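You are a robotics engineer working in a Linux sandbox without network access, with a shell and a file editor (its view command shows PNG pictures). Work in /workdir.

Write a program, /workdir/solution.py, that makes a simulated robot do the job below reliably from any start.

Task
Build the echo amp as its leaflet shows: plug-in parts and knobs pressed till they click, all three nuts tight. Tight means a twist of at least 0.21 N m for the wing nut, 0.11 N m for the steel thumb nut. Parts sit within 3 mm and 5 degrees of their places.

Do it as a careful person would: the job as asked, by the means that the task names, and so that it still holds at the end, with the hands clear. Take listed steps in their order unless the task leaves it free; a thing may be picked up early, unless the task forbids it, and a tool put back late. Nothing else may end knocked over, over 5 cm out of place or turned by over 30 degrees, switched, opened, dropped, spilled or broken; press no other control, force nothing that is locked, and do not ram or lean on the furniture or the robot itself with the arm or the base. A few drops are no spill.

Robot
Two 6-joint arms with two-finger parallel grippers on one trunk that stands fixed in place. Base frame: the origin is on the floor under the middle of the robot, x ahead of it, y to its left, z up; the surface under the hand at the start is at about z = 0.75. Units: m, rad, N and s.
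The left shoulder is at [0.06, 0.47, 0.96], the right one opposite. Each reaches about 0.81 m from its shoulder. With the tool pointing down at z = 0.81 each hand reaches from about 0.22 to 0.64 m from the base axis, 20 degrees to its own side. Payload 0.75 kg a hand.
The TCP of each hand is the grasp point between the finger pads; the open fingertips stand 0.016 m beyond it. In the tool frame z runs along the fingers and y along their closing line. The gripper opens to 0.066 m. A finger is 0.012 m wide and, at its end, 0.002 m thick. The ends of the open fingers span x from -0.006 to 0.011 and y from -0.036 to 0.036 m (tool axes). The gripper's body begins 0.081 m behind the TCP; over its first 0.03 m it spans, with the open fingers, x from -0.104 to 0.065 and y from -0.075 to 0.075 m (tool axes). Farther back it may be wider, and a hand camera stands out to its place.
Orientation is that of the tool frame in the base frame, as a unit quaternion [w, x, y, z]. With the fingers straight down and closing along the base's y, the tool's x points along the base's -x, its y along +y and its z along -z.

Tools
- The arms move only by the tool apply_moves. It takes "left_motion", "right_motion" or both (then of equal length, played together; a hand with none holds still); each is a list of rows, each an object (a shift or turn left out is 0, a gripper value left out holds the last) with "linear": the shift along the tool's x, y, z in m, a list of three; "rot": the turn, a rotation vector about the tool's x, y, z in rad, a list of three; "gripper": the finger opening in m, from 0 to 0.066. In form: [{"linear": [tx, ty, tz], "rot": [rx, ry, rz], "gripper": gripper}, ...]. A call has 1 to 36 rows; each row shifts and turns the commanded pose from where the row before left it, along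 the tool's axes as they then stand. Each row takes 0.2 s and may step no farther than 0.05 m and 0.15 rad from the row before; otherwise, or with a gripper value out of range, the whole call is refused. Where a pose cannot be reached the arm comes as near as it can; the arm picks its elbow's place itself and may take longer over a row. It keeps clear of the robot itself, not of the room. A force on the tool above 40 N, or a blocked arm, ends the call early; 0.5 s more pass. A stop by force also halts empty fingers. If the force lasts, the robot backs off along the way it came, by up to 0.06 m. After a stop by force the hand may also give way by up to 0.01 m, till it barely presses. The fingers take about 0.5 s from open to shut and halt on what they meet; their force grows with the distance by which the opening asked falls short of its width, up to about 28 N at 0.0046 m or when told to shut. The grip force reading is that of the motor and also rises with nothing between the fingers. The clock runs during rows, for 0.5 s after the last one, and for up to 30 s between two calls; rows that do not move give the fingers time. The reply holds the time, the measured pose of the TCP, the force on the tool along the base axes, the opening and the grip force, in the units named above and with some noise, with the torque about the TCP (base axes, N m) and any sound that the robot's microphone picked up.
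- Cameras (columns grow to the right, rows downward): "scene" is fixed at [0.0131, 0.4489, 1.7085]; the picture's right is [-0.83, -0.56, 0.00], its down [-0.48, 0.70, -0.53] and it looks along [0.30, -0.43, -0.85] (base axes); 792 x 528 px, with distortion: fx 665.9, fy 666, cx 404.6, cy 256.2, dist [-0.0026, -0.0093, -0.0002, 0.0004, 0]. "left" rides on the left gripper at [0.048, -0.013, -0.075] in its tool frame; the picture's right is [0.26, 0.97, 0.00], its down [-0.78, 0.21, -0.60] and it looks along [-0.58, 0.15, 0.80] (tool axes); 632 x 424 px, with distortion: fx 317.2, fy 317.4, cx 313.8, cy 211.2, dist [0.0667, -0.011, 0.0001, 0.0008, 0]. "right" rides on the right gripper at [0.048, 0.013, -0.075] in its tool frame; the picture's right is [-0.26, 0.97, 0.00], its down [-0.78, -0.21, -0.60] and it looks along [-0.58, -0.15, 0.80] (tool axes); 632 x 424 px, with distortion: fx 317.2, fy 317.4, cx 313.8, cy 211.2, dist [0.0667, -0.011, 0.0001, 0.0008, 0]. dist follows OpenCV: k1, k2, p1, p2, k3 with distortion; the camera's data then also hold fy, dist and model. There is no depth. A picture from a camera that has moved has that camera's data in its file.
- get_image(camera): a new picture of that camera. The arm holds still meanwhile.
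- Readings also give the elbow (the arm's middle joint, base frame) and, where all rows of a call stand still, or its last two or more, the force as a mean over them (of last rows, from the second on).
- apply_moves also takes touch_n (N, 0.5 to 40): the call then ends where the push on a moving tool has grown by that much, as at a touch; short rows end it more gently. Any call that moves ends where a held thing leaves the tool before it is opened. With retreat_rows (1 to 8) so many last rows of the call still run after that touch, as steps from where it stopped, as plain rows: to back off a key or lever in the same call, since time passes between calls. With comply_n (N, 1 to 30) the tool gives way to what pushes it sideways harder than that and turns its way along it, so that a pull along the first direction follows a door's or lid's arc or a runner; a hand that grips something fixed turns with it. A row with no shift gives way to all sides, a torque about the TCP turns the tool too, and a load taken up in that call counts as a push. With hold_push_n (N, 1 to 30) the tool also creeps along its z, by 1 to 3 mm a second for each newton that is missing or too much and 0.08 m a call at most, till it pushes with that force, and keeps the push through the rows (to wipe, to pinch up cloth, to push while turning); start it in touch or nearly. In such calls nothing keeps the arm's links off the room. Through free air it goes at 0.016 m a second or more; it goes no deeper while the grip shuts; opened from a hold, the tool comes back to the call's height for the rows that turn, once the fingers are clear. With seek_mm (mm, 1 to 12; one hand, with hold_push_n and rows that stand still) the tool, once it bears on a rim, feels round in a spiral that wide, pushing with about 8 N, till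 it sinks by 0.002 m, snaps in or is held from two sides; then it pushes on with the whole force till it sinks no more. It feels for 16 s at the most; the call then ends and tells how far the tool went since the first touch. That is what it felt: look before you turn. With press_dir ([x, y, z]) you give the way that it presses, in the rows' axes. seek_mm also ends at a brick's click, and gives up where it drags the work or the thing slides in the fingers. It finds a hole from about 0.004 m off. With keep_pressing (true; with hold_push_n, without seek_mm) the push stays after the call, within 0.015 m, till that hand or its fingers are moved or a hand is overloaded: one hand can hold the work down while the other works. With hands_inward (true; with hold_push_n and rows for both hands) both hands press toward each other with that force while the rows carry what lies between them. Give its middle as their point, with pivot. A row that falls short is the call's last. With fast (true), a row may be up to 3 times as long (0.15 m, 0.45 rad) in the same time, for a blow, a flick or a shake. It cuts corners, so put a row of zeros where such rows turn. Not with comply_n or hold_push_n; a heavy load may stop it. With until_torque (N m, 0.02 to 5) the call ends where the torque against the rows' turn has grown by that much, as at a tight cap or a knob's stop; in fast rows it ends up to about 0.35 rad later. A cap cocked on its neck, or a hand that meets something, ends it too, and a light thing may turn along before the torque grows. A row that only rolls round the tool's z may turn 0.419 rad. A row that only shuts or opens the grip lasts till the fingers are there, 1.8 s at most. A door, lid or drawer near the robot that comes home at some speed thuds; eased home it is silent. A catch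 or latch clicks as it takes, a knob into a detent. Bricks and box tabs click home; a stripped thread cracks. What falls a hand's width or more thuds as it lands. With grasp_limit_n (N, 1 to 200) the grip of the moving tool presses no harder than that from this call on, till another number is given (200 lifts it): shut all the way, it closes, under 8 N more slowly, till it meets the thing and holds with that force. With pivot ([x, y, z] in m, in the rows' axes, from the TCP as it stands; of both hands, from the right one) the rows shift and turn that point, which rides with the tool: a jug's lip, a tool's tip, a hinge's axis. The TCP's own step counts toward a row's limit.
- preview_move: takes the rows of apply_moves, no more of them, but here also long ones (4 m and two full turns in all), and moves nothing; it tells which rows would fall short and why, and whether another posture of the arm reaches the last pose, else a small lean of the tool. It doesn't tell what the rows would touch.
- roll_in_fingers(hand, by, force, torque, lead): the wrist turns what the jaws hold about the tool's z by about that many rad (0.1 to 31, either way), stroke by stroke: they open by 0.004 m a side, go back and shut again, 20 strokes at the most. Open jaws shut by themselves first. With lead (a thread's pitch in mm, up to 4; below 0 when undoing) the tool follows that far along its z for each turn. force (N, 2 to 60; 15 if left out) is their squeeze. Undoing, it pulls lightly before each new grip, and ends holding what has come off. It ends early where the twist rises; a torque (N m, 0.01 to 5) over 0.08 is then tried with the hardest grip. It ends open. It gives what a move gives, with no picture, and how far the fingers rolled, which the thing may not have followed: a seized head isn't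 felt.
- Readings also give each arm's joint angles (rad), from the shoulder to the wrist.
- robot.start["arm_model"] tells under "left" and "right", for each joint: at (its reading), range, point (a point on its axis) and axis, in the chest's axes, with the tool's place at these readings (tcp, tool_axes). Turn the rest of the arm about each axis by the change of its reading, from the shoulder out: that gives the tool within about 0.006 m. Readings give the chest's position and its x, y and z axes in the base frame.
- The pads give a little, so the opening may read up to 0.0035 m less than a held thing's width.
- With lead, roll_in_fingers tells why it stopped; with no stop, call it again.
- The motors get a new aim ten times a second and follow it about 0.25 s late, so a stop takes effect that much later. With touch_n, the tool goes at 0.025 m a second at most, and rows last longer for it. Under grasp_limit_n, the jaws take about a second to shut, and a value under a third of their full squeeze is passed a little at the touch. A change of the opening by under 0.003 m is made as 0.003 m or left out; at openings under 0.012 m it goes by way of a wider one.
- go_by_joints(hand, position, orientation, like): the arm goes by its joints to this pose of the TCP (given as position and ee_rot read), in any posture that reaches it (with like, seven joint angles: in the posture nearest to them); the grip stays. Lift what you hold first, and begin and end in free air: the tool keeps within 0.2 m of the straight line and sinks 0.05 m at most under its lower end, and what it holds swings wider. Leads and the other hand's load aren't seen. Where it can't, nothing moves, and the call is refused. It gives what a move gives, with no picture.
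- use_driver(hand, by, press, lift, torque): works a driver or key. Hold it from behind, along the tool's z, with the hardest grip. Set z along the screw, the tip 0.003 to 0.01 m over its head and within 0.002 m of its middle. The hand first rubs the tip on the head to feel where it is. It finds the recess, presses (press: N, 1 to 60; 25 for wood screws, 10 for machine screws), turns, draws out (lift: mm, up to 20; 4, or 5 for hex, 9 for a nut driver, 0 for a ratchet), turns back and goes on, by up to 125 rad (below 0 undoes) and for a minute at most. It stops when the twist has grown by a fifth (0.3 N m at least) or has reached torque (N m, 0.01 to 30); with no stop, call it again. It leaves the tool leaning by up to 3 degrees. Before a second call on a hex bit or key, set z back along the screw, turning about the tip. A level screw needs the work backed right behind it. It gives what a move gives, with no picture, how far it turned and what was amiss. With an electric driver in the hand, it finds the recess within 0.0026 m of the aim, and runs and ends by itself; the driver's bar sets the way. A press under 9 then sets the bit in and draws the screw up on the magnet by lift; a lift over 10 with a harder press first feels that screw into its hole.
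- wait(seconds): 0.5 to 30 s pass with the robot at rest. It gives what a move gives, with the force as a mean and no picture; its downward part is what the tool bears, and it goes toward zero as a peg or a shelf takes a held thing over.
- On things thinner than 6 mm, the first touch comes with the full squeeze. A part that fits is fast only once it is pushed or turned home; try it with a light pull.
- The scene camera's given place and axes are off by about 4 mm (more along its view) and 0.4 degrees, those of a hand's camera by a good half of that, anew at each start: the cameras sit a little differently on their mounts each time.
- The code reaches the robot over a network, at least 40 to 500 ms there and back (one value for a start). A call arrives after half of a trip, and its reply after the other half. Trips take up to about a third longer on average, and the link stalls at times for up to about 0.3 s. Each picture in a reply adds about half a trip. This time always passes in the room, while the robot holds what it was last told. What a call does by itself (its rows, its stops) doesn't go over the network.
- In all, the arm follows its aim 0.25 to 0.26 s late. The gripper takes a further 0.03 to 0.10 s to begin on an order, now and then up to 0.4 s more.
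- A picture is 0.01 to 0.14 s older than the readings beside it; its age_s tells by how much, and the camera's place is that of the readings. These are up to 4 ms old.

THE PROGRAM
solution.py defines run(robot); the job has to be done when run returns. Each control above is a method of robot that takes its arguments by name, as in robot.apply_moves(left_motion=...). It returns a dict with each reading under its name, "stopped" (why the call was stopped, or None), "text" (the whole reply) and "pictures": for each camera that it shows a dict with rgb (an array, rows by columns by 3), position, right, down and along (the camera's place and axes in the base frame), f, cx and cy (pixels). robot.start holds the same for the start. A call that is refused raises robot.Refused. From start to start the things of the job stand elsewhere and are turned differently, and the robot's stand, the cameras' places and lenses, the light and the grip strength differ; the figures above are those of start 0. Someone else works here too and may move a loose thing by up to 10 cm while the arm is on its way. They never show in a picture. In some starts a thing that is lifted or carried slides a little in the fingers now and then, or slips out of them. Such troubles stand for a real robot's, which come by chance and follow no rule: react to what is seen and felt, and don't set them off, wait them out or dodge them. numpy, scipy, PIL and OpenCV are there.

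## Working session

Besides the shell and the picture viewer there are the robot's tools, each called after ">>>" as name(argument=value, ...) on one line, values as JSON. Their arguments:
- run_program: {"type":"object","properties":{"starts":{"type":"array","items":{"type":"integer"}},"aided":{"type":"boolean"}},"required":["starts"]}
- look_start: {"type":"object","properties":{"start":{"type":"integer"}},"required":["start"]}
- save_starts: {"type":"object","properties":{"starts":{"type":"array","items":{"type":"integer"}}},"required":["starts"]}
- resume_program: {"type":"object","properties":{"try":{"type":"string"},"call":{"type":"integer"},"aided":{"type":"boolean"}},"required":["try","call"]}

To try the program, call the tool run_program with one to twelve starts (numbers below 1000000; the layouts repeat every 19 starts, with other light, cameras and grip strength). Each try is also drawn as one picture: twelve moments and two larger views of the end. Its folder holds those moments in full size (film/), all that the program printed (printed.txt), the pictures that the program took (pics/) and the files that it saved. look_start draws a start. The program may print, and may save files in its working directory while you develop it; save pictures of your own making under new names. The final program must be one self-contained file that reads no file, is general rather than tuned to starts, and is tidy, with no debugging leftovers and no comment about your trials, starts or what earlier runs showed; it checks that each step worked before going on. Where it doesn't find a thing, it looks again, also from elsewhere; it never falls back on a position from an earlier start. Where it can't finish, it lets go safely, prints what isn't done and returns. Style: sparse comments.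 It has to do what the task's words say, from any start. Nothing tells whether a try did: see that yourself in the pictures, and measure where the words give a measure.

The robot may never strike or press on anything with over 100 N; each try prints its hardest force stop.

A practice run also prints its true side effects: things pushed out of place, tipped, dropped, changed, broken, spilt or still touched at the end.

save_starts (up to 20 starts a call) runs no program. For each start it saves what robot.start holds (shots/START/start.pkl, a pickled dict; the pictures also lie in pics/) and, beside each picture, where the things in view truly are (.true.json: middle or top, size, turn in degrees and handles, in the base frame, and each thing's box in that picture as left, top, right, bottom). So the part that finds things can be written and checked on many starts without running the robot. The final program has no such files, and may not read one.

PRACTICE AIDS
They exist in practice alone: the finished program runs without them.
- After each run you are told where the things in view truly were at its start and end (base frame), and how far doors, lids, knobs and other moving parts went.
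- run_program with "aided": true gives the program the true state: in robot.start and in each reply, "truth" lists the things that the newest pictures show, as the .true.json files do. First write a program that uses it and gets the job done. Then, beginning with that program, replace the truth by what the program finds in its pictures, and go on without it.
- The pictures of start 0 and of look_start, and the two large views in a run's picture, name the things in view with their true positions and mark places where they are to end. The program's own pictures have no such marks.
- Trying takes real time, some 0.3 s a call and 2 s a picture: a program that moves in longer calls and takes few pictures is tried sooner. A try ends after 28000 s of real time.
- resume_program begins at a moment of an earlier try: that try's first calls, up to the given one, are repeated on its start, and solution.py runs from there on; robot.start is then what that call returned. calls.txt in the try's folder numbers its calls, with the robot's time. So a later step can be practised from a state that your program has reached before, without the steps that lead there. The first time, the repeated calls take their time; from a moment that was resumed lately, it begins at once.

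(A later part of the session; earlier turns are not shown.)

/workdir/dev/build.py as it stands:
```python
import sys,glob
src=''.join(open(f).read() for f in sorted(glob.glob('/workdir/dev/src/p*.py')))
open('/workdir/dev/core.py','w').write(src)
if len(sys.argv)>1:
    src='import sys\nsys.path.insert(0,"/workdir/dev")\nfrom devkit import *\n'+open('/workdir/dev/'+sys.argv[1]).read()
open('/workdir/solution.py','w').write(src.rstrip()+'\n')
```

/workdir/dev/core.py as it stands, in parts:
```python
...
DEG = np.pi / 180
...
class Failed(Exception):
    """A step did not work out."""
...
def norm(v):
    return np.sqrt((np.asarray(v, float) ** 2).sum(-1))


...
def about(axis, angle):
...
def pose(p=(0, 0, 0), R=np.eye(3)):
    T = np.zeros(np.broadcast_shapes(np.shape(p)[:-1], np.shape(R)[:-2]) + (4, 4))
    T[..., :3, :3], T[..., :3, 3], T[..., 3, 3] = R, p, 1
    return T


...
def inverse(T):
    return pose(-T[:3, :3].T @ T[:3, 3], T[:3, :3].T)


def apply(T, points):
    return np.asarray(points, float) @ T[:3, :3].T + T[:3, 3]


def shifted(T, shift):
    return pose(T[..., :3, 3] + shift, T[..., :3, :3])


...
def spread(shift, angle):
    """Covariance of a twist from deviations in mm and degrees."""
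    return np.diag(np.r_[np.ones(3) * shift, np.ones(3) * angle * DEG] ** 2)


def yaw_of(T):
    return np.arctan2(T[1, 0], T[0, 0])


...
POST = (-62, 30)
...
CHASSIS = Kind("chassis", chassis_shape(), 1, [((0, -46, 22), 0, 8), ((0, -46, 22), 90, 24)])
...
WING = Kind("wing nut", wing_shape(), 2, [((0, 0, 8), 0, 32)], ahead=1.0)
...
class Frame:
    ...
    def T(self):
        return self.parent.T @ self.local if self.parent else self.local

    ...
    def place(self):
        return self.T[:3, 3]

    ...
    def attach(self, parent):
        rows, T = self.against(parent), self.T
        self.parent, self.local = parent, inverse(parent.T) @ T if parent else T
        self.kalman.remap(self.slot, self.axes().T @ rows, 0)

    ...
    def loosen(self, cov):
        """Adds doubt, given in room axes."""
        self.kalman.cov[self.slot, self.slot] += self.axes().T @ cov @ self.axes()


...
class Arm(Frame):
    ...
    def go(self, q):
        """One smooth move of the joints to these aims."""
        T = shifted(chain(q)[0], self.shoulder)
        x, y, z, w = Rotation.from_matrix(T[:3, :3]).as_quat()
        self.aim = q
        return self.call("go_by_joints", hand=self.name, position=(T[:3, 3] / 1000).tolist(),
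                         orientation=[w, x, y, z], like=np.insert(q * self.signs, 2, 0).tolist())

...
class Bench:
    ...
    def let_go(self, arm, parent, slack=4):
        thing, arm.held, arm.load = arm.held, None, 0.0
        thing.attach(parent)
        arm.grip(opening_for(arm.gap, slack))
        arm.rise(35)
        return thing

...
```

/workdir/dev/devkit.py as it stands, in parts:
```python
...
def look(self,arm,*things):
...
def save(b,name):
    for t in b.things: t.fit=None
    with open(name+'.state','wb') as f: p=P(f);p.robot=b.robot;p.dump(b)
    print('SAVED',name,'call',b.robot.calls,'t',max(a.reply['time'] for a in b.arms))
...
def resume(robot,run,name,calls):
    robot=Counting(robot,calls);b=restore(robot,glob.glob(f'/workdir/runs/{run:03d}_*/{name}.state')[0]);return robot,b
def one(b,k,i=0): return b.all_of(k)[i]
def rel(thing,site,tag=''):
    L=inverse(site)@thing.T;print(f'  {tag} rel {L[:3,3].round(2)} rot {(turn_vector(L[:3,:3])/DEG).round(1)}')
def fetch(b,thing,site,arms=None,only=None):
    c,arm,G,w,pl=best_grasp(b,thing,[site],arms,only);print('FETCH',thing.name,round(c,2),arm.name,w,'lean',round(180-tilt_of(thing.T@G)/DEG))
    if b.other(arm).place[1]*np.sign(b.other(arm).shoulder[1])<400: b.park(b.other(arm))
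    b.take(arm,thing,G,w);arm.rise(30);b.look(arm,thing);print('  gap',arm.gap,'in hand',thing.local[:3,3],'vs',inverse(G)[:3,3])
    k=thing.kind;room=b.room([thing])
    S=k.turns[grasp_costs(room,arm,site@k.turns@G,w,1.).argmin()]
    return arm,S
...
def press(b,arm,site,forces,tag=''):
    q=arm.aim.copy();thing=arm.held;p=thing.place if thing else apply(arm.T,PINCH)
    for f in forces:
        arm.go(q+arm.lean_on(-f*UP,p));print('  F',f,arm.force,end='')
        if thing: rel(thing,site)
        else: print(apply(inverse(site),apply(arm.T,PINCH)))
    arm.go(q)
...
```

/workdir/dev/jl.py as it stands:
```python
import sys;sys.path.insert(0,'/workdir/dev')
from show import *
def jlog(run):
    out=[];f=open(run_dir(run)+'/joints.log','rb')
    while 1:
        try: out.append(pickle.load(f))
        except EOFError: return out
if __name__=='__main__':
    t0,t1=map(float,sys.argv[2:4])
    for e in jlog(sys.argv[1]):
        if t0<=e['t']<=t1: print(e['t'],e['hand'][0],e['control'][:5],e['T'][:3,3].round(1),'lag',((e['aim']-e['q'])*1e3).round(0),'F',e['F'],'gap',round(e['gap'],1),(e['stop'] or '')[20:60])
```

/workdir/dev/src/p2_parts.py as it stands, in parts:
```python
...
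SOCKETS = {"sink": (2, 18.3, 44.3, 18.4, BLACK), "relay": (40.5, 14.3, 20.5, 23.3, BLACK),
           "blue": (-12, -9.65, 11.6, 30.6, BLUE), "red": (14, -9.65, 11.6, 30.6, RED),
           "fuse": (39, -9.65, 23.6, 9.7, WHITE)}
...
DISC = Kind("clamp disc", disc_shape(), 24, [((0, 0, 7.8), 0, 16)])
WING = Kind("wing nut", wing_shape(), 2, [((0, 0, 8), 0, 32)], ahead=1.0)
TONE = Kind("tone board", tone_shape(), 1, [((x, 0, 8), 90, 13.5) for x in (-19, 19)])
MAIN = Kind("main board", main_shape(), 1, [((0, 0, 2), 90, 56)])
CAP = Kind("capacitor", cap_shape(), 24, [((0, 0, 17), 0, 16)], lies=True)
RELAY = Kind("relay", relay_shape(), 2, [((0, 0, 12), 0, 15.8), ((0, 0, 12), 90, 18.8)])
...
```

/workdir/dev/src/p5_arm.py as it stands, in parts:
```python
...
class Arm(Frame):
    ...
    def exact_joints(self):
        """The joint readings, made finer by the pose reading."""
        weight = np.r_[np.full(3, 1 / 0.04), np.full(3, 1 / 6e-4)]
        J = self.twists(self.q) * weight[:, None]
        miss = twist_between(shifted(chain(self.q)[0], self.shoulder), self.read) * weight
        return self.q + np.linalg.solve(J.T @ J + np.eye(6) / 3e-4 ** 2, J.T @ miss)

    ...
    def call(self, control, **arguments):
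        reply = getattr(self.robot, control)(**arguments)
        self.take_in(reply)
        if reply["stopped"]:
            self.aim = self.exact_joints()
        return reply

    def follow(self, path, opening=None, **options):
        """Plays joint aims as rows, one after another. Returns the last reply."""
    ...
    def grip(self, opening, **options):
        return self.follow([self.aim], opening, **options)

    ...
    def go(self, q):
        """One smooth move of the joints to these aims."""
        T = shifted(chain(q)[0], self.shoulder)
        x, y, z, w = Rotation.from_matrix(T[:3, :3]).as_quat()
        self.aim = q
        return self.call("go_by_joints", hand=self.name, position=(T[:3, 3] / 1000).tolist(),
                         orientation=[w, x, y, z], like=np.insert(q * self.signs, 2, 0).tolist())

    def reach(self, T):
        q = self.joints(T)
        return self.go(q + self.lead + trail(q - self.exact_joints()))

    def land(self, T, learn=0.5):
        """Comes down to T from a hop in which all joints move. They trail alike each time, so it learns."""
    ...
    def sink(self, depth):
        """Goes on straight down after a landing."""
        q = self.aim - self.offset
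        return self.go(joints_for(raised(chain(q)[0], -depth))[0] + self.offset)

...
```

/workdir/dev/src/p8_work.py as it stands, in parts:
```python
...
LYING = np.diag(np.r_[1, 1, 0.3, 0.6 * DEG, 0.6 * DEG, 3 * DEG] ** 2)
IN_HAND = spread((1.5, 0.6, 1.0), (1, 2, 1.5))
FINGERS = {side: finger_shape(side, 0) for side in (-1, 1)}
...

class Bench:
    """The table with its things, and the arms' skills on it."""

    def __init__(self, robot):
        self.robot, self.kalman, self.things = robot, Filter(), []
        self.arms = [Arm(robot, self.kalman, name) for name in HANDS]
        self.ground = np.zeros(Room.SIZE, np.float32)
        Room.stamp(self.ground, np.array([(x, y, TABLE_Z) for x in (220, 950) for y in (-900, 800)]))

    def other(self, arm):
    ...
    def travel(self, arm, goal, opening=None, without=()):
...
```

```bash
cd /workdir; tail -3 runs/020_start0/calls.txt; head -3 runs/020_start0/calls.txt; cat > dev/e8.py <<'E'
def run(robot):
    robot,b=resume(robot,20,'wing3',180);arm,R=b.arms;ch=one(b,CHASSIS);t=one(b,WING);site=ch.T@pose((*POST,41.7))
    e5=np.eye(6)[5];hard=0
    for i in range(14):
        q=arm.aim.copy();n=4 if i<5 else 16;lags=[]
        if i==5: save(b,'wing_near')
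        for k in range(1,n+1):
            arm.go(q+e5*k*np.pi/n);lags.append(int((arm.aim-arm.exact_joints())[5]*1e3))
            if lags[-1]>25: hard+=1
            if hard>7: break
        print(i,round((inverse(site)@t.T)[2,3],2),lags,arm.reply['left_torque'])
        if hard>7: break
        arm.grip(40);arm.go(q);arm.sink(.5);arm.grip(0)
    arm.go(arm.exact_joints());t.loosen(spread(1,5));b.look(arm,ch,t);rel(t,site);b.let_go(arm,ch)
E
python3 dev/build.py e8.py
```

```text
178 225.7 s go_by_joints
179 225.9 s get_image
180 227.1 s apply_moves
1 2.5 s apply_moves
2 4.5 s apply_moves
3 5.5 s apply_moves
```

>>> resume_program(try="020_start0", call=180)

```text
start 0: the program ran to its end; ended at 500 s after 224 calls; force stops 0; side effects: none; picture: runs/021_start0/film.png
truly, at the start (base frame, m): amplifier chassis middle [0.466, -0.03, 0.786], turned -88.0 degrees; ring transformer middle [0.346, 0.15, 0.763], turned -51.0 degrees; clamp disc middle [0.307, -0.032, 0.754], turned -39.0 degrees; main board middle [0.513, -0.228, 0.764], turned -90.0 degrees; tone board middle [0.512, -0.314, 0.772], turned 0.0 degrees; amplifier hood middle [0.488, 0.214, 0.795], turned 89.0 degrees; wing nut middle [0.394, 0.392, 0.757], turned -120.0 degrees; capacitor middle [0.454, -0.504, 0.758], turned 93.0 degrees; capacitor middle [0.373, -0.202, 0.758], turned 28.0 degrees; heat sink middle [0.578, -0.266, 0.757], turned -21.0 degrees; relay middle [0.313, -0.348, 0.758], turned 6.0 degrees; blue player module middle [0.311, -0.207, 0.769], turned -108.0 degrees; red radio module middle [0.297, -0.25, 0.769], turned -108.0 degrees; flat fuse middle [0.597, -0.384, 0.753], turned 28.0 degrees; steel thumb nut middle [0.325, -0.513, 0.755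], turned -107.0 degrees; steel thumb nut middle [0.387, -0.346, 0.755], turned -18.0 degrees
truly, at the end (base frame, m): amplifier chassis middle [0.349, 0.018, 0.786], turned -68.0 degrees; ring transformer middle [0.353, 0.088, 0.77], turned -67.0 degrees; clamp disc middle [0.354, 0.087, 0.787], turned -70.0 degrees; main board middle [0.513, -0.228, 0.764], turned -90.0 degrees; tone board middle [0.512, -0.314, 0.772], turned 0.0 degrees; amplifier hood middle [0.488, 0.214, 0.795], turned 89.0 degrees; wing nut middle [0.354, 0.087, 0.798], turned -45.0 degrees; capacitor middle [0.454, -0.504, 0.758], turned 93.0 degrees; capacitor middle [0.373, -0.202, 0.758], turned 28.0 degrees; heat sink middle [0.578, -0.266, 0.757], turned -21.0 degrees; relay middle [0.313, -0.348, 0.758], turned 6.0 degrees; blue player module middle [0.311, -0.207, 0.769], turned -108.0 degrees; red radio module middle [0.297, -0.25, 0.769], turned -108.0 degrees; flat fuse middle [0.597, -0.384, 0.753], turned 28.0 degrees; steel thumb nut middle [0.325, -0.513, 0.755], turned -107.0 degrees; steel thumb nut middle [0.387, -0.346, 0.755], turned -18.0 degrees
0 4.44 [6, 14, 3, 3] [0.07, 0.08, 0.08]
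1 3.29 [6, 12, 0, 8] [-0.22, 0.05, 0.12]
2 2.48 [3, 8, 5, 7] [-0.11, -0.16, 0.02]
3 1.98 [6, 3, 15, 3] [-0.18, -0.23, 0.0]
4 1.19 [8, 3, 3, 10] [0.39, 0.17, 0.03]
SAVED wing_near call 220 t 288.8
5 0.59 [9, 9, 7, 10, 3, 3, 5, 7, 5, 1, 7, 1, 5, 3, 2, 8] [-0.13, -0.21, 0.05]
6 -0.21 [7, 8, 7, 8, 8, 6, 7, 7, 2, 13, 9, 8, 1, 8, 4, 8] [0.44, 0.17, 0.02]
7 -1.01 [3, 5, 7, 4, 4, 6, 7, 1, 2, 2, 2, 3, 2, 7, 2, 3] [-0.16, -0.21, 0.01]
8 -1.61 [2, 9, 2, 6, 4, 6, 7, 0, 12, 8, 9, 8, 2, 3, 11, 8] [0.09, 0.01, 0.06]
9 -3.17 [16, 14, 14, -9, 8, 8, 7, 14, 19, 20, 25, 29, 32, 36, 37, 37] [0.31, 0.35, 0.31]
10 -1.82 [3, 6, 13, 14, 18, 19, 19, 15, 11, 1, 9, 20, 14, 10, 14, 18] [-0.07, -0.01, 0.17]
11 -1.71 [0, 2, 4, 3, 0, 1, 0, 5, 2, 3, 4, 0, 2, 1, 4, -1] [-0.04, -0.11, 0.0]
12 -2.71 [4, 6, 7, 6, 5, 5, 7, 7, 4, 3, 6, 3, 4, 1, 4, 2] [-0.06, -0.1, -0.03]
13 -3.31 [7, 3, 4, 4, 2, 3, 3, 5, 2, 2, 4, 3, 2, 3, 0, -1] [-0.05, -0.05, 0.01]
  v0 l | chassis NO 0.14/45 d=[0. 0. 0.] 0.0 | wing nut NO 0.00/0 d=[-0. -0.  0.] 0.0
   rel [-1.98 -1.23 -7.45] rot [   0.8   -1.5 -140.6]
```

```bash
cd /workdir; python3 - <<'E'
import sys;sys.path.insert(0,'/workdir/dev')
from jl import *
E=jlog(21)
for e in E:
    if 383<e['t']<436: print(e['t'],e['control'][:2],e['T'][:3,3].round(1),'q5',e['q'][5].round(2),'lag',((e['aim']-e['q'])*1e3).round(0),'tq',e['tq'][2],'gap',round(e['gap'],1))
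E
```

```text
383.8 go [373.8  48.5 805. ] q5 -0.8 lag [  2. -15. -12.   4.  -1.  -9.] tq -0.11 gap 17.0
384.8 go [373.   47.8 805.1] q5 -0.62 lag [  4. -14. -12.   3.   1.   9.] tq 0.05 gap 13.9
385.8 go [371.7  49.3 805. ] q5 -0.42 lag [  4. -15. -11.   4. -11.   9.] tq 0.04 gap 9.3
386.8 go [372.6  50.6 805. ] q5 -0.23 lag [  3. -15. -12.   0. -13.   8.] tq 0.04 gap 7.7
387.8 go [374.3  52.  804.8] q5 -0.04 lag [ -2. -15. -12.   2. -13.  14.] tq 0.09 gap 1.9
388.7 go [376.   53.5 804.8] q5 0.15 lag [ -6. -15. -12.   2. -13.  20.] tq 0.16 gap 1.9
389.7 go [378.1  54.6 805. ] q5 0.35 lag [-11. -15. -12.   2. -12.  21.] tq 0.21 gap 2.2
390.7 go [380.2  55.1 804.8] q5 0.54 lag [-14. -16. -10.  -0.  -8.  25.] tq 0.27 gap 2.2
391.7 go [382.4  55.3 804.7] q5 0.73 lag [-16. -16. -10.  -3.  -3.  30.] tq 0.25 gap 2.2
392.9 go [382.8  55.7 804.7] q5 0.93 lag [-17. -16. -10.  -5.  -3.  32.] tq 0.32 gap 3.1
393.9 go [384.   56.3 804.7] q5 1.12 lag [-19. -16. -10.  -7.  -2.  37.] tq 0.37 gap 4.0
394.9 go [385.1  56.9 804.9] q5 1.31 lag [-20. -16. -10.  -9.  -1.  37.] tq 0.29 gap 5.0
395.9 go [386.3  57.3 804.8] q5 1.51 lag [-23. -16. -10.  -9.   1.  37.] tq 0.31 gap 6.2
397.0 ap [375.8  49.  804.9] q5 1.55 lag [  0. -16. -10.  -0.   1.   2.] tq 0.01 gap 40.0
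400.1 go [366.7  41.7 805.5] q5 -1.58 lag [ 19. -16.  -7.   7.   0. -12.] tq -0.02 gap 40.3
401.0 go [367.2  41.5 805.5] q5 -1.58 lag [ 19. -16.  -7.   5.   1. -10.] tq -0.02 gap 40.3
402.2 ap [369.   40.9 806.7] q5 -1.59 lag [ 15. -15.  -3.  11.   1.  -3.] tq -0.01 gap 0.0
403.2 go [368.9  41.7 806.7] q5 -1.4 lag [ 15. -15.  -3.  10.  -2.   4.] tq 0.1 gap 0.0
404.2 go [368.3  43.  806.3] q5 -1.21 lag [ 15. -16.  -3.   9.  -7.   7.] tq 0.11 gap 0.0
405.2 go [367.7  43.6 806.1] q5 -1.02 lag [ 15. -15.  -5.   9.  -9.  13.] tq 0.11 gap 0.0
406.3 go [367.4  44.5 806.1] q5 -0.82 lag [ 14. -14.  -8.   9. -11.  14.] tq 0.15 gap 0.0
407.3 go [366.8  45.3 805.8] q5 -0.63 lag [ 15. -12. -12.   7. -11.  18.] tq 0.2 gap 0.0
408.3 go [366.9  46.2 805.9] q5 -0.43 lag [ 15. -12. -12.   5. -14.  19.] tq 0.2 gap 0.0
409.2 go [367.   47.1 805.9] q5 -0.24 lag [ 14. -12. -11.   4. -17.  20.] tq 0.17 gap 0.0
410.2 go [367.8  47.6 805.8] q5 -0.04 lag [ 12. -12. -12.   4. -16.  15.] tq 0.13 gap 0.0
411.2 go [368.4  48.8 805.7] q5 0.16 lag [ 10. -12. -13.   4. -18.  11.] tq 0.07 gap 0.0
412.2 go [369.4  48.6 805.8] q5 0.37 lag [  9. -12. -13.   4. -14.   2.] tq 0.03 gap 0.0
413.2 go [369.5  48.6 805.8] q5 0.56 lag [  9. -12. -13.   3. -14.  10.] tq 0.06 gap 0.0
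414.3 go [368.5  48.4 805.6] q5 0.74 lag [ 10. -13. -12.   4. -18.  21.] tq 0.2 gap 0.0
415.3 go [367.9  47.  805.8] q5 0.94 lag [ 12. -12. -12.   5. -13.  15.] tq 0.08 gap 0.0
416.3 go [367.7  46.6 805.9] q5 1.14 lag [ 13. -12. -12.   5. -13.  10.] tq 0.07 gap 0.0
417.3 go [369.1  46.7 806. ] q5 1.34 lag [ 11. -13. -10.   4. -11.  14.] tq 0.16 gap 0.0
418.3 go [369.6  47.2 806.1] q5 1.53 lag [ 11. -12. -11.   0. -11.  19.] tq 0.17 gap 0.0
424.8 ap [369.1  47.7 806.2] q5 1.52 lag [ 11. -11. -13.   1. -12.  24.] tq 0.05 gap 34.4
427.9 go [376.4  46.7 808.4] q5 -1.59 lag [  2. -11.  -5.  -2.   1.  -3.] tq 0.0 gap 40.0
428.8 go [376.5  46.8 808.3] q5 -1.59 lag [  2. -10.  -5.  -2.  -1.  -1.] tq -0.01 gap 40.0
429.9 ap [376.4  47.  807.9] q5 -1.59 lag [  2. -10.  -6.  -2.   1.  -1.] tq 0.03 gap 0.0
431.0 go [376.2  46.9 807.2] q5 -1.4 lag [  2. -11.  -8.  -0.   3.   1.] tq -0.03 gap 0.0
432.0 go [376.1  46.9 807.1] q5 -1.2 lag [  2. -11.  -8.  -0.   4.   2.] tq -0.01 gap 0.0
433.0 go [376.   46.8 807. ] q5 -1.01 lag [  1. -11.  -8.   2.   4.   4.] tq -0.04 gap 0.0
434.0 go [375.9  46.8 806.9] q5 -0.81 lag [  1. -11.  -8.   2.   4.   4.] tq 0.02 gap 0.0
435.0 go [375.9  46.8 806.9] q5 -0.61 lag [  1. -11.  -8.   2.   4.   1.] tq -0.02 gap 0.0
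```

View /workdir/runs/021_start0/film.png

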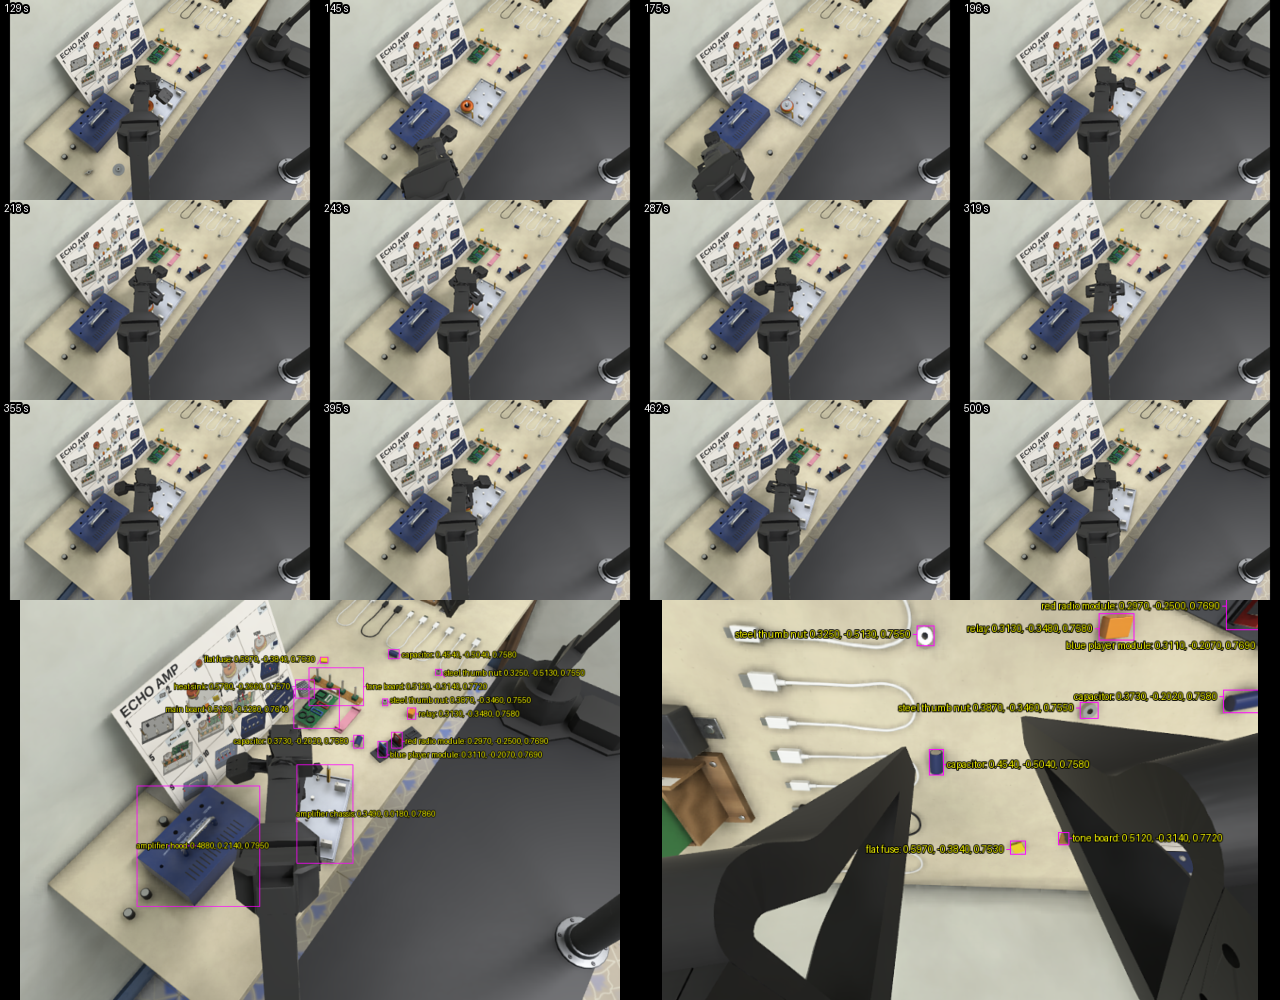

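```bash
cd /workdir; python3 dev/jl.py 21 368 384 | cut -c1-130
```

```text
368.2 l go_by [375.6  47.4 806.5] lag [  2. -17.  -3.   0.  -3.   9.] F [-7.3  8.5  0.7] gap 30.4 
369.2 l go_by [375.5  47.3 806.5] lag [  2. -17.  -3.   2.  -3.   9.] F [-6.7  8.2  0.3] gap 30.4 
370.2 l go_by [375.4  47.3 806.4] lag [  2. -17.  -3.   2.  -3.   3.] F [ 3.7 -5.2  3.4] gap 30.4 
371.2 l go_by [375.2  47.4 806.4] lag [  2. -17.  -5.   1.  -2.   3.] F [ 1.8 -4.   4.6] gap 30.4 
372.2 l go_by [374.9  47.6 806.3] lag [  3. -16.  -6.   0.  -2.  11.] F [ 3.  -3.7  3.9] gap 30.4 
373.2 l go_by [374.8  47.7 806.3] lag [  2. -16.  -6.   2.  -2.   9.] F [ 3.9 -5.7  4. ] gap 30.4 
374.7 l apply [374.8  47.7 806.3] lag [  2. -16.  -6.   2.  -2.   7.] F [ 4.2 -4.7  0.2] gap 40.6 
377.8 l go_by [375.2  47.7 806.1] lag [  2. -16.  -7.  -0.  -0.  -7.] F [ 2.4 -3.9  1.1] gap 40.6 
378.7 l go_by [375.2  47.8 806.1] lag [  2. -15.  -7.  -0.  -1.  -7.] F [ 3.2 -4.8  1.4] gap 40.6 
379.8 l apply [375.2  47.9 806. ] lag [  2. -15.  -7.  -0.  -1.  -7.] F [ 2.7 -3.6  1.9] gap 30.4 
380.8 l go_by [375.2  48.  806. ] lag [  2. -15.  -8.  -0.  -1.  17.] F [ 3.  -5.7  1.9] gap 30.4 
381.8 l go_by [375.2  48.  806. ] lag [  1. -15.  -8.   2.  -1.  15.] F [ 2.9 -5.3  2.5] gap 30.4 
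382.8 l go_by [375.3  48.  805.9] lag [  0. -15.  -8.   4.   1.  15.] F [ 3.2 -4.4  3.4] gap 30.4 
383.8 l go_by [373.8  48.5 805. ] lag [  2. -15. -12.   4.  -1.  -9.] F [-0.3 -4.4 -1.6] gap 17.0 
```

```bash
cd /workdir; cat > dev/e8.py <<'E'
def run(robot):
    robot,b=resume(robot,21,'wing_near',220);arm,R=b.arms;ch=one(b,CHASSIS);t=one(b,WING);site=ch.T@pose((*POST,41.7))
    e5=np.eye(6)[5];hard=0;q=arm.aim.copy()
    t.attach(ch);arm.grip(42);arm.go(q-e5*np.pi/2*.98);b.look(arm,ch,t);arm.grip(0);t.attach(arm)
    for i in range(7):
        q=arm.aim.copy();n=3 if i<3 else 20;lags=[]
        if i==3: save(b,'wing_near')
        for k in range(1,n+1):
            arm.go(q+e5*k*np.pi/n);lags.append(int((arm.aim-arm.exact_joints())[5]*1e3))
            if lags[-1]>16 or hard:
                hard+=1;t.loosen(spread(.5,(1,1,8)));b.look(arm,t,ch);print('   ',lags[-1],'gap',arm.gap,'tq',arm.reply['left_torque'][2],'nut yaw',round(yaw_of(inverse(ch.T)@t.T)/DEG),'ch',ch.place[:2],round(yaw_of(ch.T)/DEG,1));ch.loosen(spread((.5,.5,0),(0,0,.5)))
            if hard>9: break
        print(i,round((inverse(site)@t.T)[2,3],2),lags,arm.gap)
        if hard: break
        arm.grip(42);arm.go(q);arm.sink(.3);arm.grip(0)
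    arm.go(arm.exact_joints());b.let_go(arm,ch,14);save(b,'winged')
E
python3 dev/build.py e8.py
```

```text
(no output)
```

>>> resume_program(try="021_start0", call=220)

```text
start 0: the program crashed; ended at 290 s after 2 calls; force stops 0; side effects: none; picture: runs/022_start0/film.png
truly, at the start (base frame, m): amplifier chassis middle [0.466, -0.03, 0.786], turned -88.0 degrees; ring transformer middle [0.346, 0.15, 0.763], turned -51.0 degrees; clamp disc middle [0.307, -0.032, 0.754], turned -39.0 degrees; main board middle [0.513, -0.228, 0.764], turned -90.0 degrees; tone board middle [0.512, -0.314, 0.772], turned 0.0 degrees; amplifier hood middle [0.488, 0.214, 0.795], turned 89.0 degrees; wing nut middle [0.394, 0.392, 0.757], turned -120.0 degrees; capacitor middle [0.454, -0.504, 0.758], turned 93.0 degrees; capacitor middle [0.373, -0.202, 0.758], turned 28.0 degrees; heat sink middle [0.578, -0.266, 0.757], turned -21.0 degrees; relay middle [0.313, -0.348, 0.758], turned 6.0 degrees; blue player module middle [0.311, -0.207, 0.769], turned -108.0 degrees; red radio module middle [0.297, -0.25, 0.769], turned -108.0 degrees; flat fuse middle [0.597, -0.384, 0.753], turned 28.0 degrees; steel thumb nut middle [0.325, -0.513, 0.755], turned -107.0 degrees; steel thumb nut middle [0.387, -0.346, 0.755], turned -18.0 degrees
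truly, at the end (base frame, m): amplifier chassis middle [0.348, -0.015, 0.786], turned -88.0 degrees; ring transformer middle [0.376, 0.048, 0.77], turned -88.0 degrees; clamp disc middle [0.376, 0.048, 0.787], turned -88.0 degrees; main board middle [0.513, -0.228, 0.764], turned -90.0 degrees; tone board middle [0.512, -0.314, 0.772], turned 0.0 degrees; amplifier hood middle [0.488, 0.214, 0.795], turned 89.0 degrees; wing nut middle [0.376, 0.048, 0.8], turned -47.0 degrees; capacitor middle [0.454, -0.504, 0.758], turned 93.0 degrees; capacitor middle [0.373, -0.202, 0.758], turned 28.0 degrees; heat sink middle [0.578, -0.266, 0.757], turned -21.0 degrees; relay middle [0.313, -0.348, 0.758], turned 6.0 degrees; blue player module middle [0.311, -0.207, 0.769], turned -108.0 degrees; red radio module middle [0.297, -0.25, 0.769], turned -108.0 degrees; flat fuse middle [0.597, -0.384, 0.753], turned 28.0 degrees; steel thumb nut middle [0.325, -0.513, 0.755], turned -107.0 degrees; steel thumb nut middle [0.387, -0.346, 0.755], turned -18.0 degrees
Traceback (most recent call last):
  File "solution.py", line 7, in run
    t.attach(ch);arm.grip(42);arm.go(q-e5*np.pi/2*.98);b.look(arm,ch,t);arm.grip(0);t.attach(arm)
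                              ~~~~~~^^^^^^^^^^^^^^^^^^
  File "/workdir/dev/core.py", line 912, in go
    return self.call("go_by_joints", hand=self.name, position=(T[:3, 3] / 1000).tolist(),
           ~~~~~~~~~^^^^^^^^^^^^^^^^^^^^^^^^^^^^^^^^^^^^^^^^^^^^^^^^^^^^^^^^^^^^^^^^^^^^^
  File "/workdir/dev/devkit.py", line 85, in call
    r=_call(self,control,**k)
  File "/workdir/dev/core.py", line 872, in call
    reply = getattr(self.robot, control)(**arguments)
  File "/workdir/dev/devkit.py", line 62, in g
    s.calls+=1;r=f(**k)
                 ~^^^^^
Refused: it found no way there; nothing moved
```

```bash
cd /workdir; python3 - <<'E'
p='dev/src/p5_arm.py';s=open(p).read()
a=s.index('        self.aim = q\n        return self.call("go_by');b=s.index('    def reach(')
s=s[:a]+'''        before, self.aim = self.aim, q
        try:
            return self.call("go_by_joints", hand=self.name, position=(T[:3, 3] / 1000).tolist(),
                             orientation=[w, x, y, z], like=np.insert(q * self.signs, 2, 0).tolist())
        except self.robot.Refused:
            self.aim = before
            return self.follow([q, q])

'''+s[b:]
open(p,'w').write(s)
p='dev/devkit.py';s=open(p).read()
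s=s.replace("            s.calls+=1;r=f(**k)\n","""            s.calls+=1
            try: r=f(**k)
            except s.Refused as e: print('    REFUSED',s.calls,n,e,np.round(k.get('like',0),2));raise
""")
open(p,'w').write(s)
p='dev/e8.py';s=open(p).read()
s=s.replace("arm.go(q-e5*np.pi/2*.98);b.look(arm,ch,t);arm.grip(0);t.attach(arm)","arm.go(q+e5*np.pi/2);b.look(arm,ch,t);arm.grip(0);t.attach(arm);arm.go(q+e5*np.pi);t.attach(ch);arm.grip(42);arm.go(q);arm.grip(0);t.attach(arm)")
s=s.replace("n=3 if i<3 else 20","n=3 if i<2 else 20").replace("if i==3","if i==2").replace("arm.grip(42);arm.go(q);arm.sink(.3);arm.grip(0)\n","t.attach(ch);arm.grip(42);arm.go(q);arm.sink(.3);arm.grip(0);t.attach(arm)\n")
open(p,'w').write(s)
E
python3 dev/build.py e8.py
```

```text
(no output)
```

>>> resume_program(try="021_start0", call=220)

```text
start 0: the program ran to its end; ended at 375 s after 78 calls; force stops 0; side effects: none; picture: runs/023_start0/film.png
truly, at the start (base frame, m): amplifier chassis middle [0.466, -0.03, 0.786], turned -88.0 degrees; ring transformer middle [0.346, 0.15, 0.763], turned -51.0 degrees; clamp disc middle [0.307, -0.032, 0.754], turned -39.0 degrees; main board middle [0.513, -0.228, 0.764], turned -90.0 degrees; tone board middle [0.512, -0.314, 0.772], turned 0.0 degrees; amplifier hood middle [0.488, 0.214, 0.795], turned 89.0 degrees; wing nut middle [0.394, 0.392, 0.757], turned -120.0 degrees; capacitor middle [0.454, -0.504, 0.758], turned 93.0 degrees; capacitor middle [0.373, -0.202, 0.758], turned 28.0 degrees; heat sink middle [0.578, -0.266, 0.757], turned -21.0 degrees; relay middle [0.313, -0.348, 0.758], turned 6.0 degrees; blue player module middle [0.311, -0.207, 0.769], turned -108.0 degrees; red radio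 module middle [0.297, -0.25, 0.769], turned -108.0 degrees; flat fuse middle [0.597, -0.384, 0.753], turned 28.0 degrees; steel thumb nut middle [0.325, -0.513, 0.755], turned -107.0 degrees; steel thumb nut middle [0.387, -0.346, 0.755], turned -18.0 degrees
truly, at the end (base frame, m): amplifier chassis middle [0.348, -0.015, 0.786], turned -88.0 degrees; ring transformer middle [0.376, 0.048, 0.77], turned -88.0 degrees; clamp disc middle [0.375, 0.048, 0.787], turned -19.0 degrees; main board middle [0.513, -0.228, 0.764], turned -90.0 degrees; tone board middle [0.512, -0.314, 0.772], turned 0.0 degrees; amplifier hood middle [0.488, 0.214, 0.795], turned 89.0 degrees; wing nut middle [0.376, 0.048, 0.798], turned -101.0 degrees; capacitor middle [0.454, -0.504, 0.758], turned 93.0 degrees; capacitor middle [0.373, -0.202, 0.758], turned 28.0 degrees; heat sink middle [0.578, -0.266, 0.757], turned -21.0 degrees; relay middle [0.313, -0.348, 0.758], turned 6.0 degrees; blue player module middle [0.311, -0.207, 0.769], turned -108.0 degrees; red radio module middle [0.297, -0.25, 0.769], turned -108.0 degrees; flat fuse middle [0.597, -0.384, 0.753], turned 28.0 degrees; steel thumb nut middle [0.325, -0.513, 0.755], turned -107.0 degrees; steel thumb nut middle [0.387, -0.346, 0.755], turned -18.0 degrees
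  v0 l | chassis ok 0.82/165 d=[-0.2  1.2  0.2] 0.1 | wing nut ok 0.75/77 d=[0.4 0.  0.2] 0.9
0 1.32 [10, 8, 10] 11.799999999999999
1 1.33 [8, 6, 3] 11.799999999999999
SAVED wing_near call 242 t 323.1
2 1.22 [5, 3, 8, 4, 11, 10, 2, 7, 10, 10, 8, 10, 6, 10, 1, 8, 6, 6, 13, 9] 14.6
  v1 l | wing nut ok 0.56/57 d=[-0.8  0.7 -0.7] 1.2 | chassis ok 0.70/148 d=[-0.   0.7  0.2] 0.1
    20 gap 14.9 tq 0.2 nut yaw -157 ch [348.01 -16.02] -88.8
  v2 l | wing nut NO 0.47/49 d=[0. 0. 0.] 0.0 | chassis ok 0.94/303 d=[0.2 0.7 0.1] 0.5
    29 gap 14.9 tq 0.26 nut yaw -165 ch [348.14 -15.34] -88.3
  v3 l | wing nut NO 0.42/44 d=[0. 0. 0.] 0.0 | chassis ok 0.87/345 d=[0.1 0.1 0. ] 0.0
    38 gap 14.9 tq 0.32 nut yaw -174 ch [348.2  -15.27] -88.3
  v4 l | wing nut NO 0.42/41 d=[0. 0. 0.] 0.0 | chassis ok 0.82/300 d=[ 0.1  0.2 -0. ] 0.0
    38 gap 14.9 tq 0.3 nut yaw 177 ch [348.31 -15.08] -88.2
  v5 l | wing nut NO 0.40/37 d=[0. 0. 0.] 0.0 | chassis ok 0.89/339 d=[-0.1  0.1  0. ] 0.0
    39 gap 14.6 tq 0.36 nut yaw 168 ch [348.23 -14.96] -88.2
  v6 l | wing nut NO 0.47/44 d=[-0.  0.  0.] 0.0 | chassis ok 0.90/391 d=[-0.2  0.   0. ] 0.0
    47 gap 14.6 tq 0.38 nut yaw 160 ch [348.06 -14.94] -88.2
  v7 l | wing nut NO 0.46/42 d=[0. 0. 0.] 0.0 | chassis ok 0.91/346 d=[0.1 0.  0. ] 0.0
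    47 gap 14.9 tq 0.43 nut yaw 151 ch [348.11 -14.9 ] -88.2
  v8 l | wing nut ok 0.59/54 d=[ 0.1  0.4 -0.7] 0.3 | chassis ok 0.90/282 d=[-0.1  0.1 -0. ] 0.0
    48 gap 14.9 tq 0.43 nut yaw 142 ch [348.04 -14.85] -88.3
  v9 l | wing nut NO 0.45/41 d=[ 0. -0.  0.] 0.0 | chassis ok 0.91/181 d=[-0.2 -0.6 -0.3] 0.1
    48 gap 14.9 tq 0.46 nut yaw 133 ch [347.81 -15.4 ] -88.2
3 -0.51 [3, 3, 4, 7, 3, 2, 3, 4, 7, 6, 7, 20, 29, 38, 38, 39, 47, 47, 48, 48] 14.9
SAVED winged call 298 t 375.0
```

```bash
cd /workdir
python3 - <<'E'
p='dev/src/p2_parts.py';s=open(p).read()
s=s.replace('[((0, 0, 8), 0, 32)], ahead=1.0)','[((0, 0, 8), 90, 13)], ahead=1.0)').replace("[((0, 0, 2), 90, 56)]","[((0, 0, 2.5), 90, 56)]")
open(p,'w').write(s)
p='dev/src/p8_work.py';s=open(p).read()
s=s.replace('''class Bench:
''','''class Site:
    """Where a part belongs: on which base, how high above its seat it enters, and which points must line up."""

    def __init__(self, kind, base, place, entry, keys=((0, 0, 0),), play=0.5):
        self.kind, self.base, self.local, self.entry = kind, base, pose(place), entry
        self.keys, self.play = np.array(keys, float), play

    @property
    def T(self):
        return self.base.T @ self.local

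    def miss(self, thing):
        """How far the thing's key points are off sideways, and how high above the seat."""
        off = apply(inverse(self.T) @ thing.T, self.keys) - self.keys
        return norm(off[:, :2]).max(), off[:, Z].mean()


class Bench:
''')
s=s.rstrip('\n')+'''

    def enter(self, arm, site, *marks):
        """Lines the held part up over its site and lowers it in, feeling around if it does not go."""
        thing = arm.held

        def goal(height, side=(0, 0)):
            return shifted(site.T @ inverse(thing.local), (*side, site.entry + height))

        def check():
            thing.loosen(SLIDE)
            self.look(arm, site.base, *marks, thing)

        self.travel(arm, goal(25))
        check()
        for attempt in range(9):
            side = 0.45 * np.sqrt(max(attempt - 1, 0)) * about(Z, 2.4 * attempt)[:2, X]
            for landing in range(5):
                arm.land(goal(3, side))
                if not landing:
                    check()
                off = apply(thing.T, site.keys) - apply(goal(3, side) @ thing.local, site.keys)
                if norm(off[:, :2]).max() < site.play * (1 + landing / 5):
                    break
            before = site.miss(thing)
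            arm.sink(site.miss(thing)[1] - site.entry + 4.5)
            print("   enter", attempt, landing, np.round(before, 2), np.round(site.miss(thing), 2))
            if site.miss(thing)[1] < site.entry - 2.2:
                return
        raise Failed(f"the {thing.name} does not go in")


'''
s=s.replace("IN_HAND = ","SLIDE = spread(0.5, 0.7)\nIN_HAND = ",1)
open(p,'w').write(s)
p='dev/devkit.py';s=open(p).read()
s+='''def hold_for(b,t,site,arms=None,only=None):
    arm,S=fetch(b,t,site.T,arms,only);site.local=site.local@S;return arm
def finish(b,arm,site,forces=(),marks=(),slack=4):
    t=arm.held;arm.sink(site.miss(t)[1]+1);rel(t,site.T,'sunk');press(b,arm,site.T,forces)
    b.let_go(arm,site.base,slack);t.loosen(spread(.7,1));b.look(arm,site.base,*marks,t);rel(t,site.T,'left')
'''
open(p,'w').write(s)
E
cat > dev/e9.py <<'E'
def run(robot):
    robot,b=resume(robot,23,'winged',298);L,R=b.arms;ch=one(b,CHASSIS)
    tone,main=one(b,TONE),one(b,MAIN)
    s=Site(TONE,ch,(0,-46,30),4.5,[(-71,6,0),(71,6,0)],.7);arm=hold_for(b,tone,s);b.enter(arm,s);finish(b,arm,s,[3]);save(b,'tone')
    s=Site(MAIN,ch,(34,30,17.1),4.5,[(-53,-22,0),(53,-22,0)],.7);arm=hold_for(b,main,s);b.enter(arm,s);finish(b,arm,s,[3]);save(b,'main')
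    s=Site(RELAY,main,(*SOCKETS['relay'][:2],1.6),4.8);arm=hold_for(b,one(b,RELAY),s);b.enter(arm,s,ch);finish(b,arm,s,[5,10,15,20,25],[ch]);save(b,'relay')
E
python3 dev/build.py e9.py
```

```text
(no output)
```

>>> resume_program(try="023_start0", call=298)

```text
start 0: the program crashed; ended at 439 s after 55 calls; force stops 2, the hardest at 40 N; side effects: am base is still touched; picture: runs/024_start0/film.png
truly, at the start (base frame, m): amplifier chassis middle [0.466, -0.03, 0.786], turned -88.0 degrees; ring transformer middle [0.346, 0.15, 0.763], turned -51.0 degrees; clamp disc middle [0.307, -0.032, 0.754], turned -39.0 degrees; main board middle [0.513, -0.228, 0.764], turned -90.0 degrees; tone board middle [0.512, -0.314, 0.772], turned 0.0 degrees; amplifier hood middle [0.488, 0.214, 0.795], turned 89.0 degrees; wing nut middle [0.394, 0.392, 0.757], turned -120.0 degrees; capacitor middle [0.454, -0.504, 0.758], turned 93.0 degrees; capacitor middle [0.373, -0.202, 0.758], turned 28.0 degrees; heat sink middle [0.578, -0.266, 0.757], turned -21.0 degrees; relay middle [0.313, -0.348, 0.758], turned 6.0 degrees; blue player module middle [0.311, -0.207, 0.769], turned -108.0 degrees; red radio module middle [0.297, -0.25, 0.769], turned -108.0 degrees; flat fuse middle [0.597, -0.384, 0.753], turned 28.0 degrees; steel thumb nut middle [0.325, -0.513, 0.755], turned -107.0 degrees; steel thumb nut middle [0.387, -0.346, 0.755], turned -18.0 degrees
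truly, at the end (base frame, m): amplifier chassis middle [0.327, 0.0, 0.788], turned -88.0 degrees; ring transformer middle [0.356, 0.062, 0.772], turned -89.0 degrees; main board middle [0.513, -0.228, 0.764], turned -90.0 degrees; tone board middle [0.281, -0.001, 0.803], turned -88.0 degrees; amplifier hood middle [0.488, 0.214, 0.795], turned 89.0 degrees; capacitor middle [0.454, -0.504, 0.758], turned 93.0 degrees; capacitor middle [0.373, -0.202, 0.758], turned 28.0 degrees; heat sink middle [0.578, -0.266, 0.757], turned -21.0 degrees; relay middle [0.313, -0.348, 0.758], turned 6.0 degrees; blue player module middle [0.311, -0.207, 0.769], turned -108.0 degrees; red radio module middle [0.297, -0.25, 0.769], turned -108.0 degrees; flat fuse middle [0.597, -0.384, 0.753], turned 28.0 degrees; steel thumb nut middle [0.325, -0.513, 0.755], turned -107.0 degrees; steel thumb nut middle [0.387, -0.346, 0.755], turned -18.0 degrees; amplifier knob middle [0.514, 0.354, 0.758], turned -56.0 degrees; amplifier knob middle [0.6, 0.216, 0.758], turned -84.0 degrees
 v5 r | chassis ok 0.98/219 d=[-0.1  0.3 -0.1] 0.0 | tone board ok 0.91/409 d=[ 0.1 -0.5  0. ] 0.5
  left rel [0.34 0.18 0.38] rot [-0.1 -0.3 -0. ]
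SAVED tone call 326 t 407.7
FETCH main board inf left 56 lean 0
  v6 l | main board ok 0.71/354 d=[-0.3 -0.7  1.4] 0.3
    REFUSED 332 go_by_joints it found no way there; nothing moved [ 1.    1.34  0.    0.2  -0.02  1.59 -0.58]
  v7 l | main board NO 0.47/30 d=[-0.  0.  0.] 0.0
    REFUSED 336 go_by_joints it found no way there; nothing moved [ 1.    1.36  0.    0.19 -0.02  1.58 -0.58]
    REFUSED 339 go_by_joints it found no way there; nothing moved [ 1.    1.36  0.    0.19 -0.02  1.58 -0.58]
    REFUSED 342 go_by_joints it found no way there; nothing moved [ 1.    1.36  0.    0.19 -0.01  1.58 -0.58]
    #343 apply_moves t=429.9 stop=None ['left hand out of reach, approached as far as the arm can: row 1 (row 1: joint 2 at its end (1 is at the shoulder); short by 0.009 m and 0.035 rad)']
    REFUSED 345 go_by_joints it found no way there; nothing moved [ 1.    1.37  0.    0.18 -0.02  1.59 -0.57]
    #350 go_by_joints t=436.3 stop=stopped (left hand): the force on the tool passed its limit at 40 N (the readings are from after the stop); the commanded pose is now the measured one ['stopped (left hand): the force on the tool passed its limit at 40 N (the readings are from after the stop); the commanded pose is now the measured one']
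  v8 l | main board NO 0.00/0 d=[-0.  0.  0.] 0.0
  gap 2.5 in hand [-190.91    0.     17.36] vs [ 3.   0.  13.5]
    #353 apply_moves t=438.5 stop=stopped in row 2 (left hand): the force on the tool passed its limit at 40 N (the readings are from after the stop); the commanded pose is now the measured one []
Traceback (most recent call last):
  File "solution.py", line 8, in run
    s=Site(MAIN,ch,(34,30,17.1),4.5,[(-53,-22,0),(53,-22,0)],.7);arm=hold_for(b,main,s);b.enter(arm,s);finish(b,arm,s,[3]);save(b,'main')
                                                                                        ~~~~~~~^^^^^^^
  File "/workdir/dev/core.py", line 1251, in enter
    self.travel(arm, goal(25))
    ~~~~~~~~~~~^^^^^^^^^^^^^^^
  File "/workdir/dev/core.py", line 1194, in travel
    raise Failed("the arm was stopped on its way")
core.Failed: the arm was stopped on its way
```

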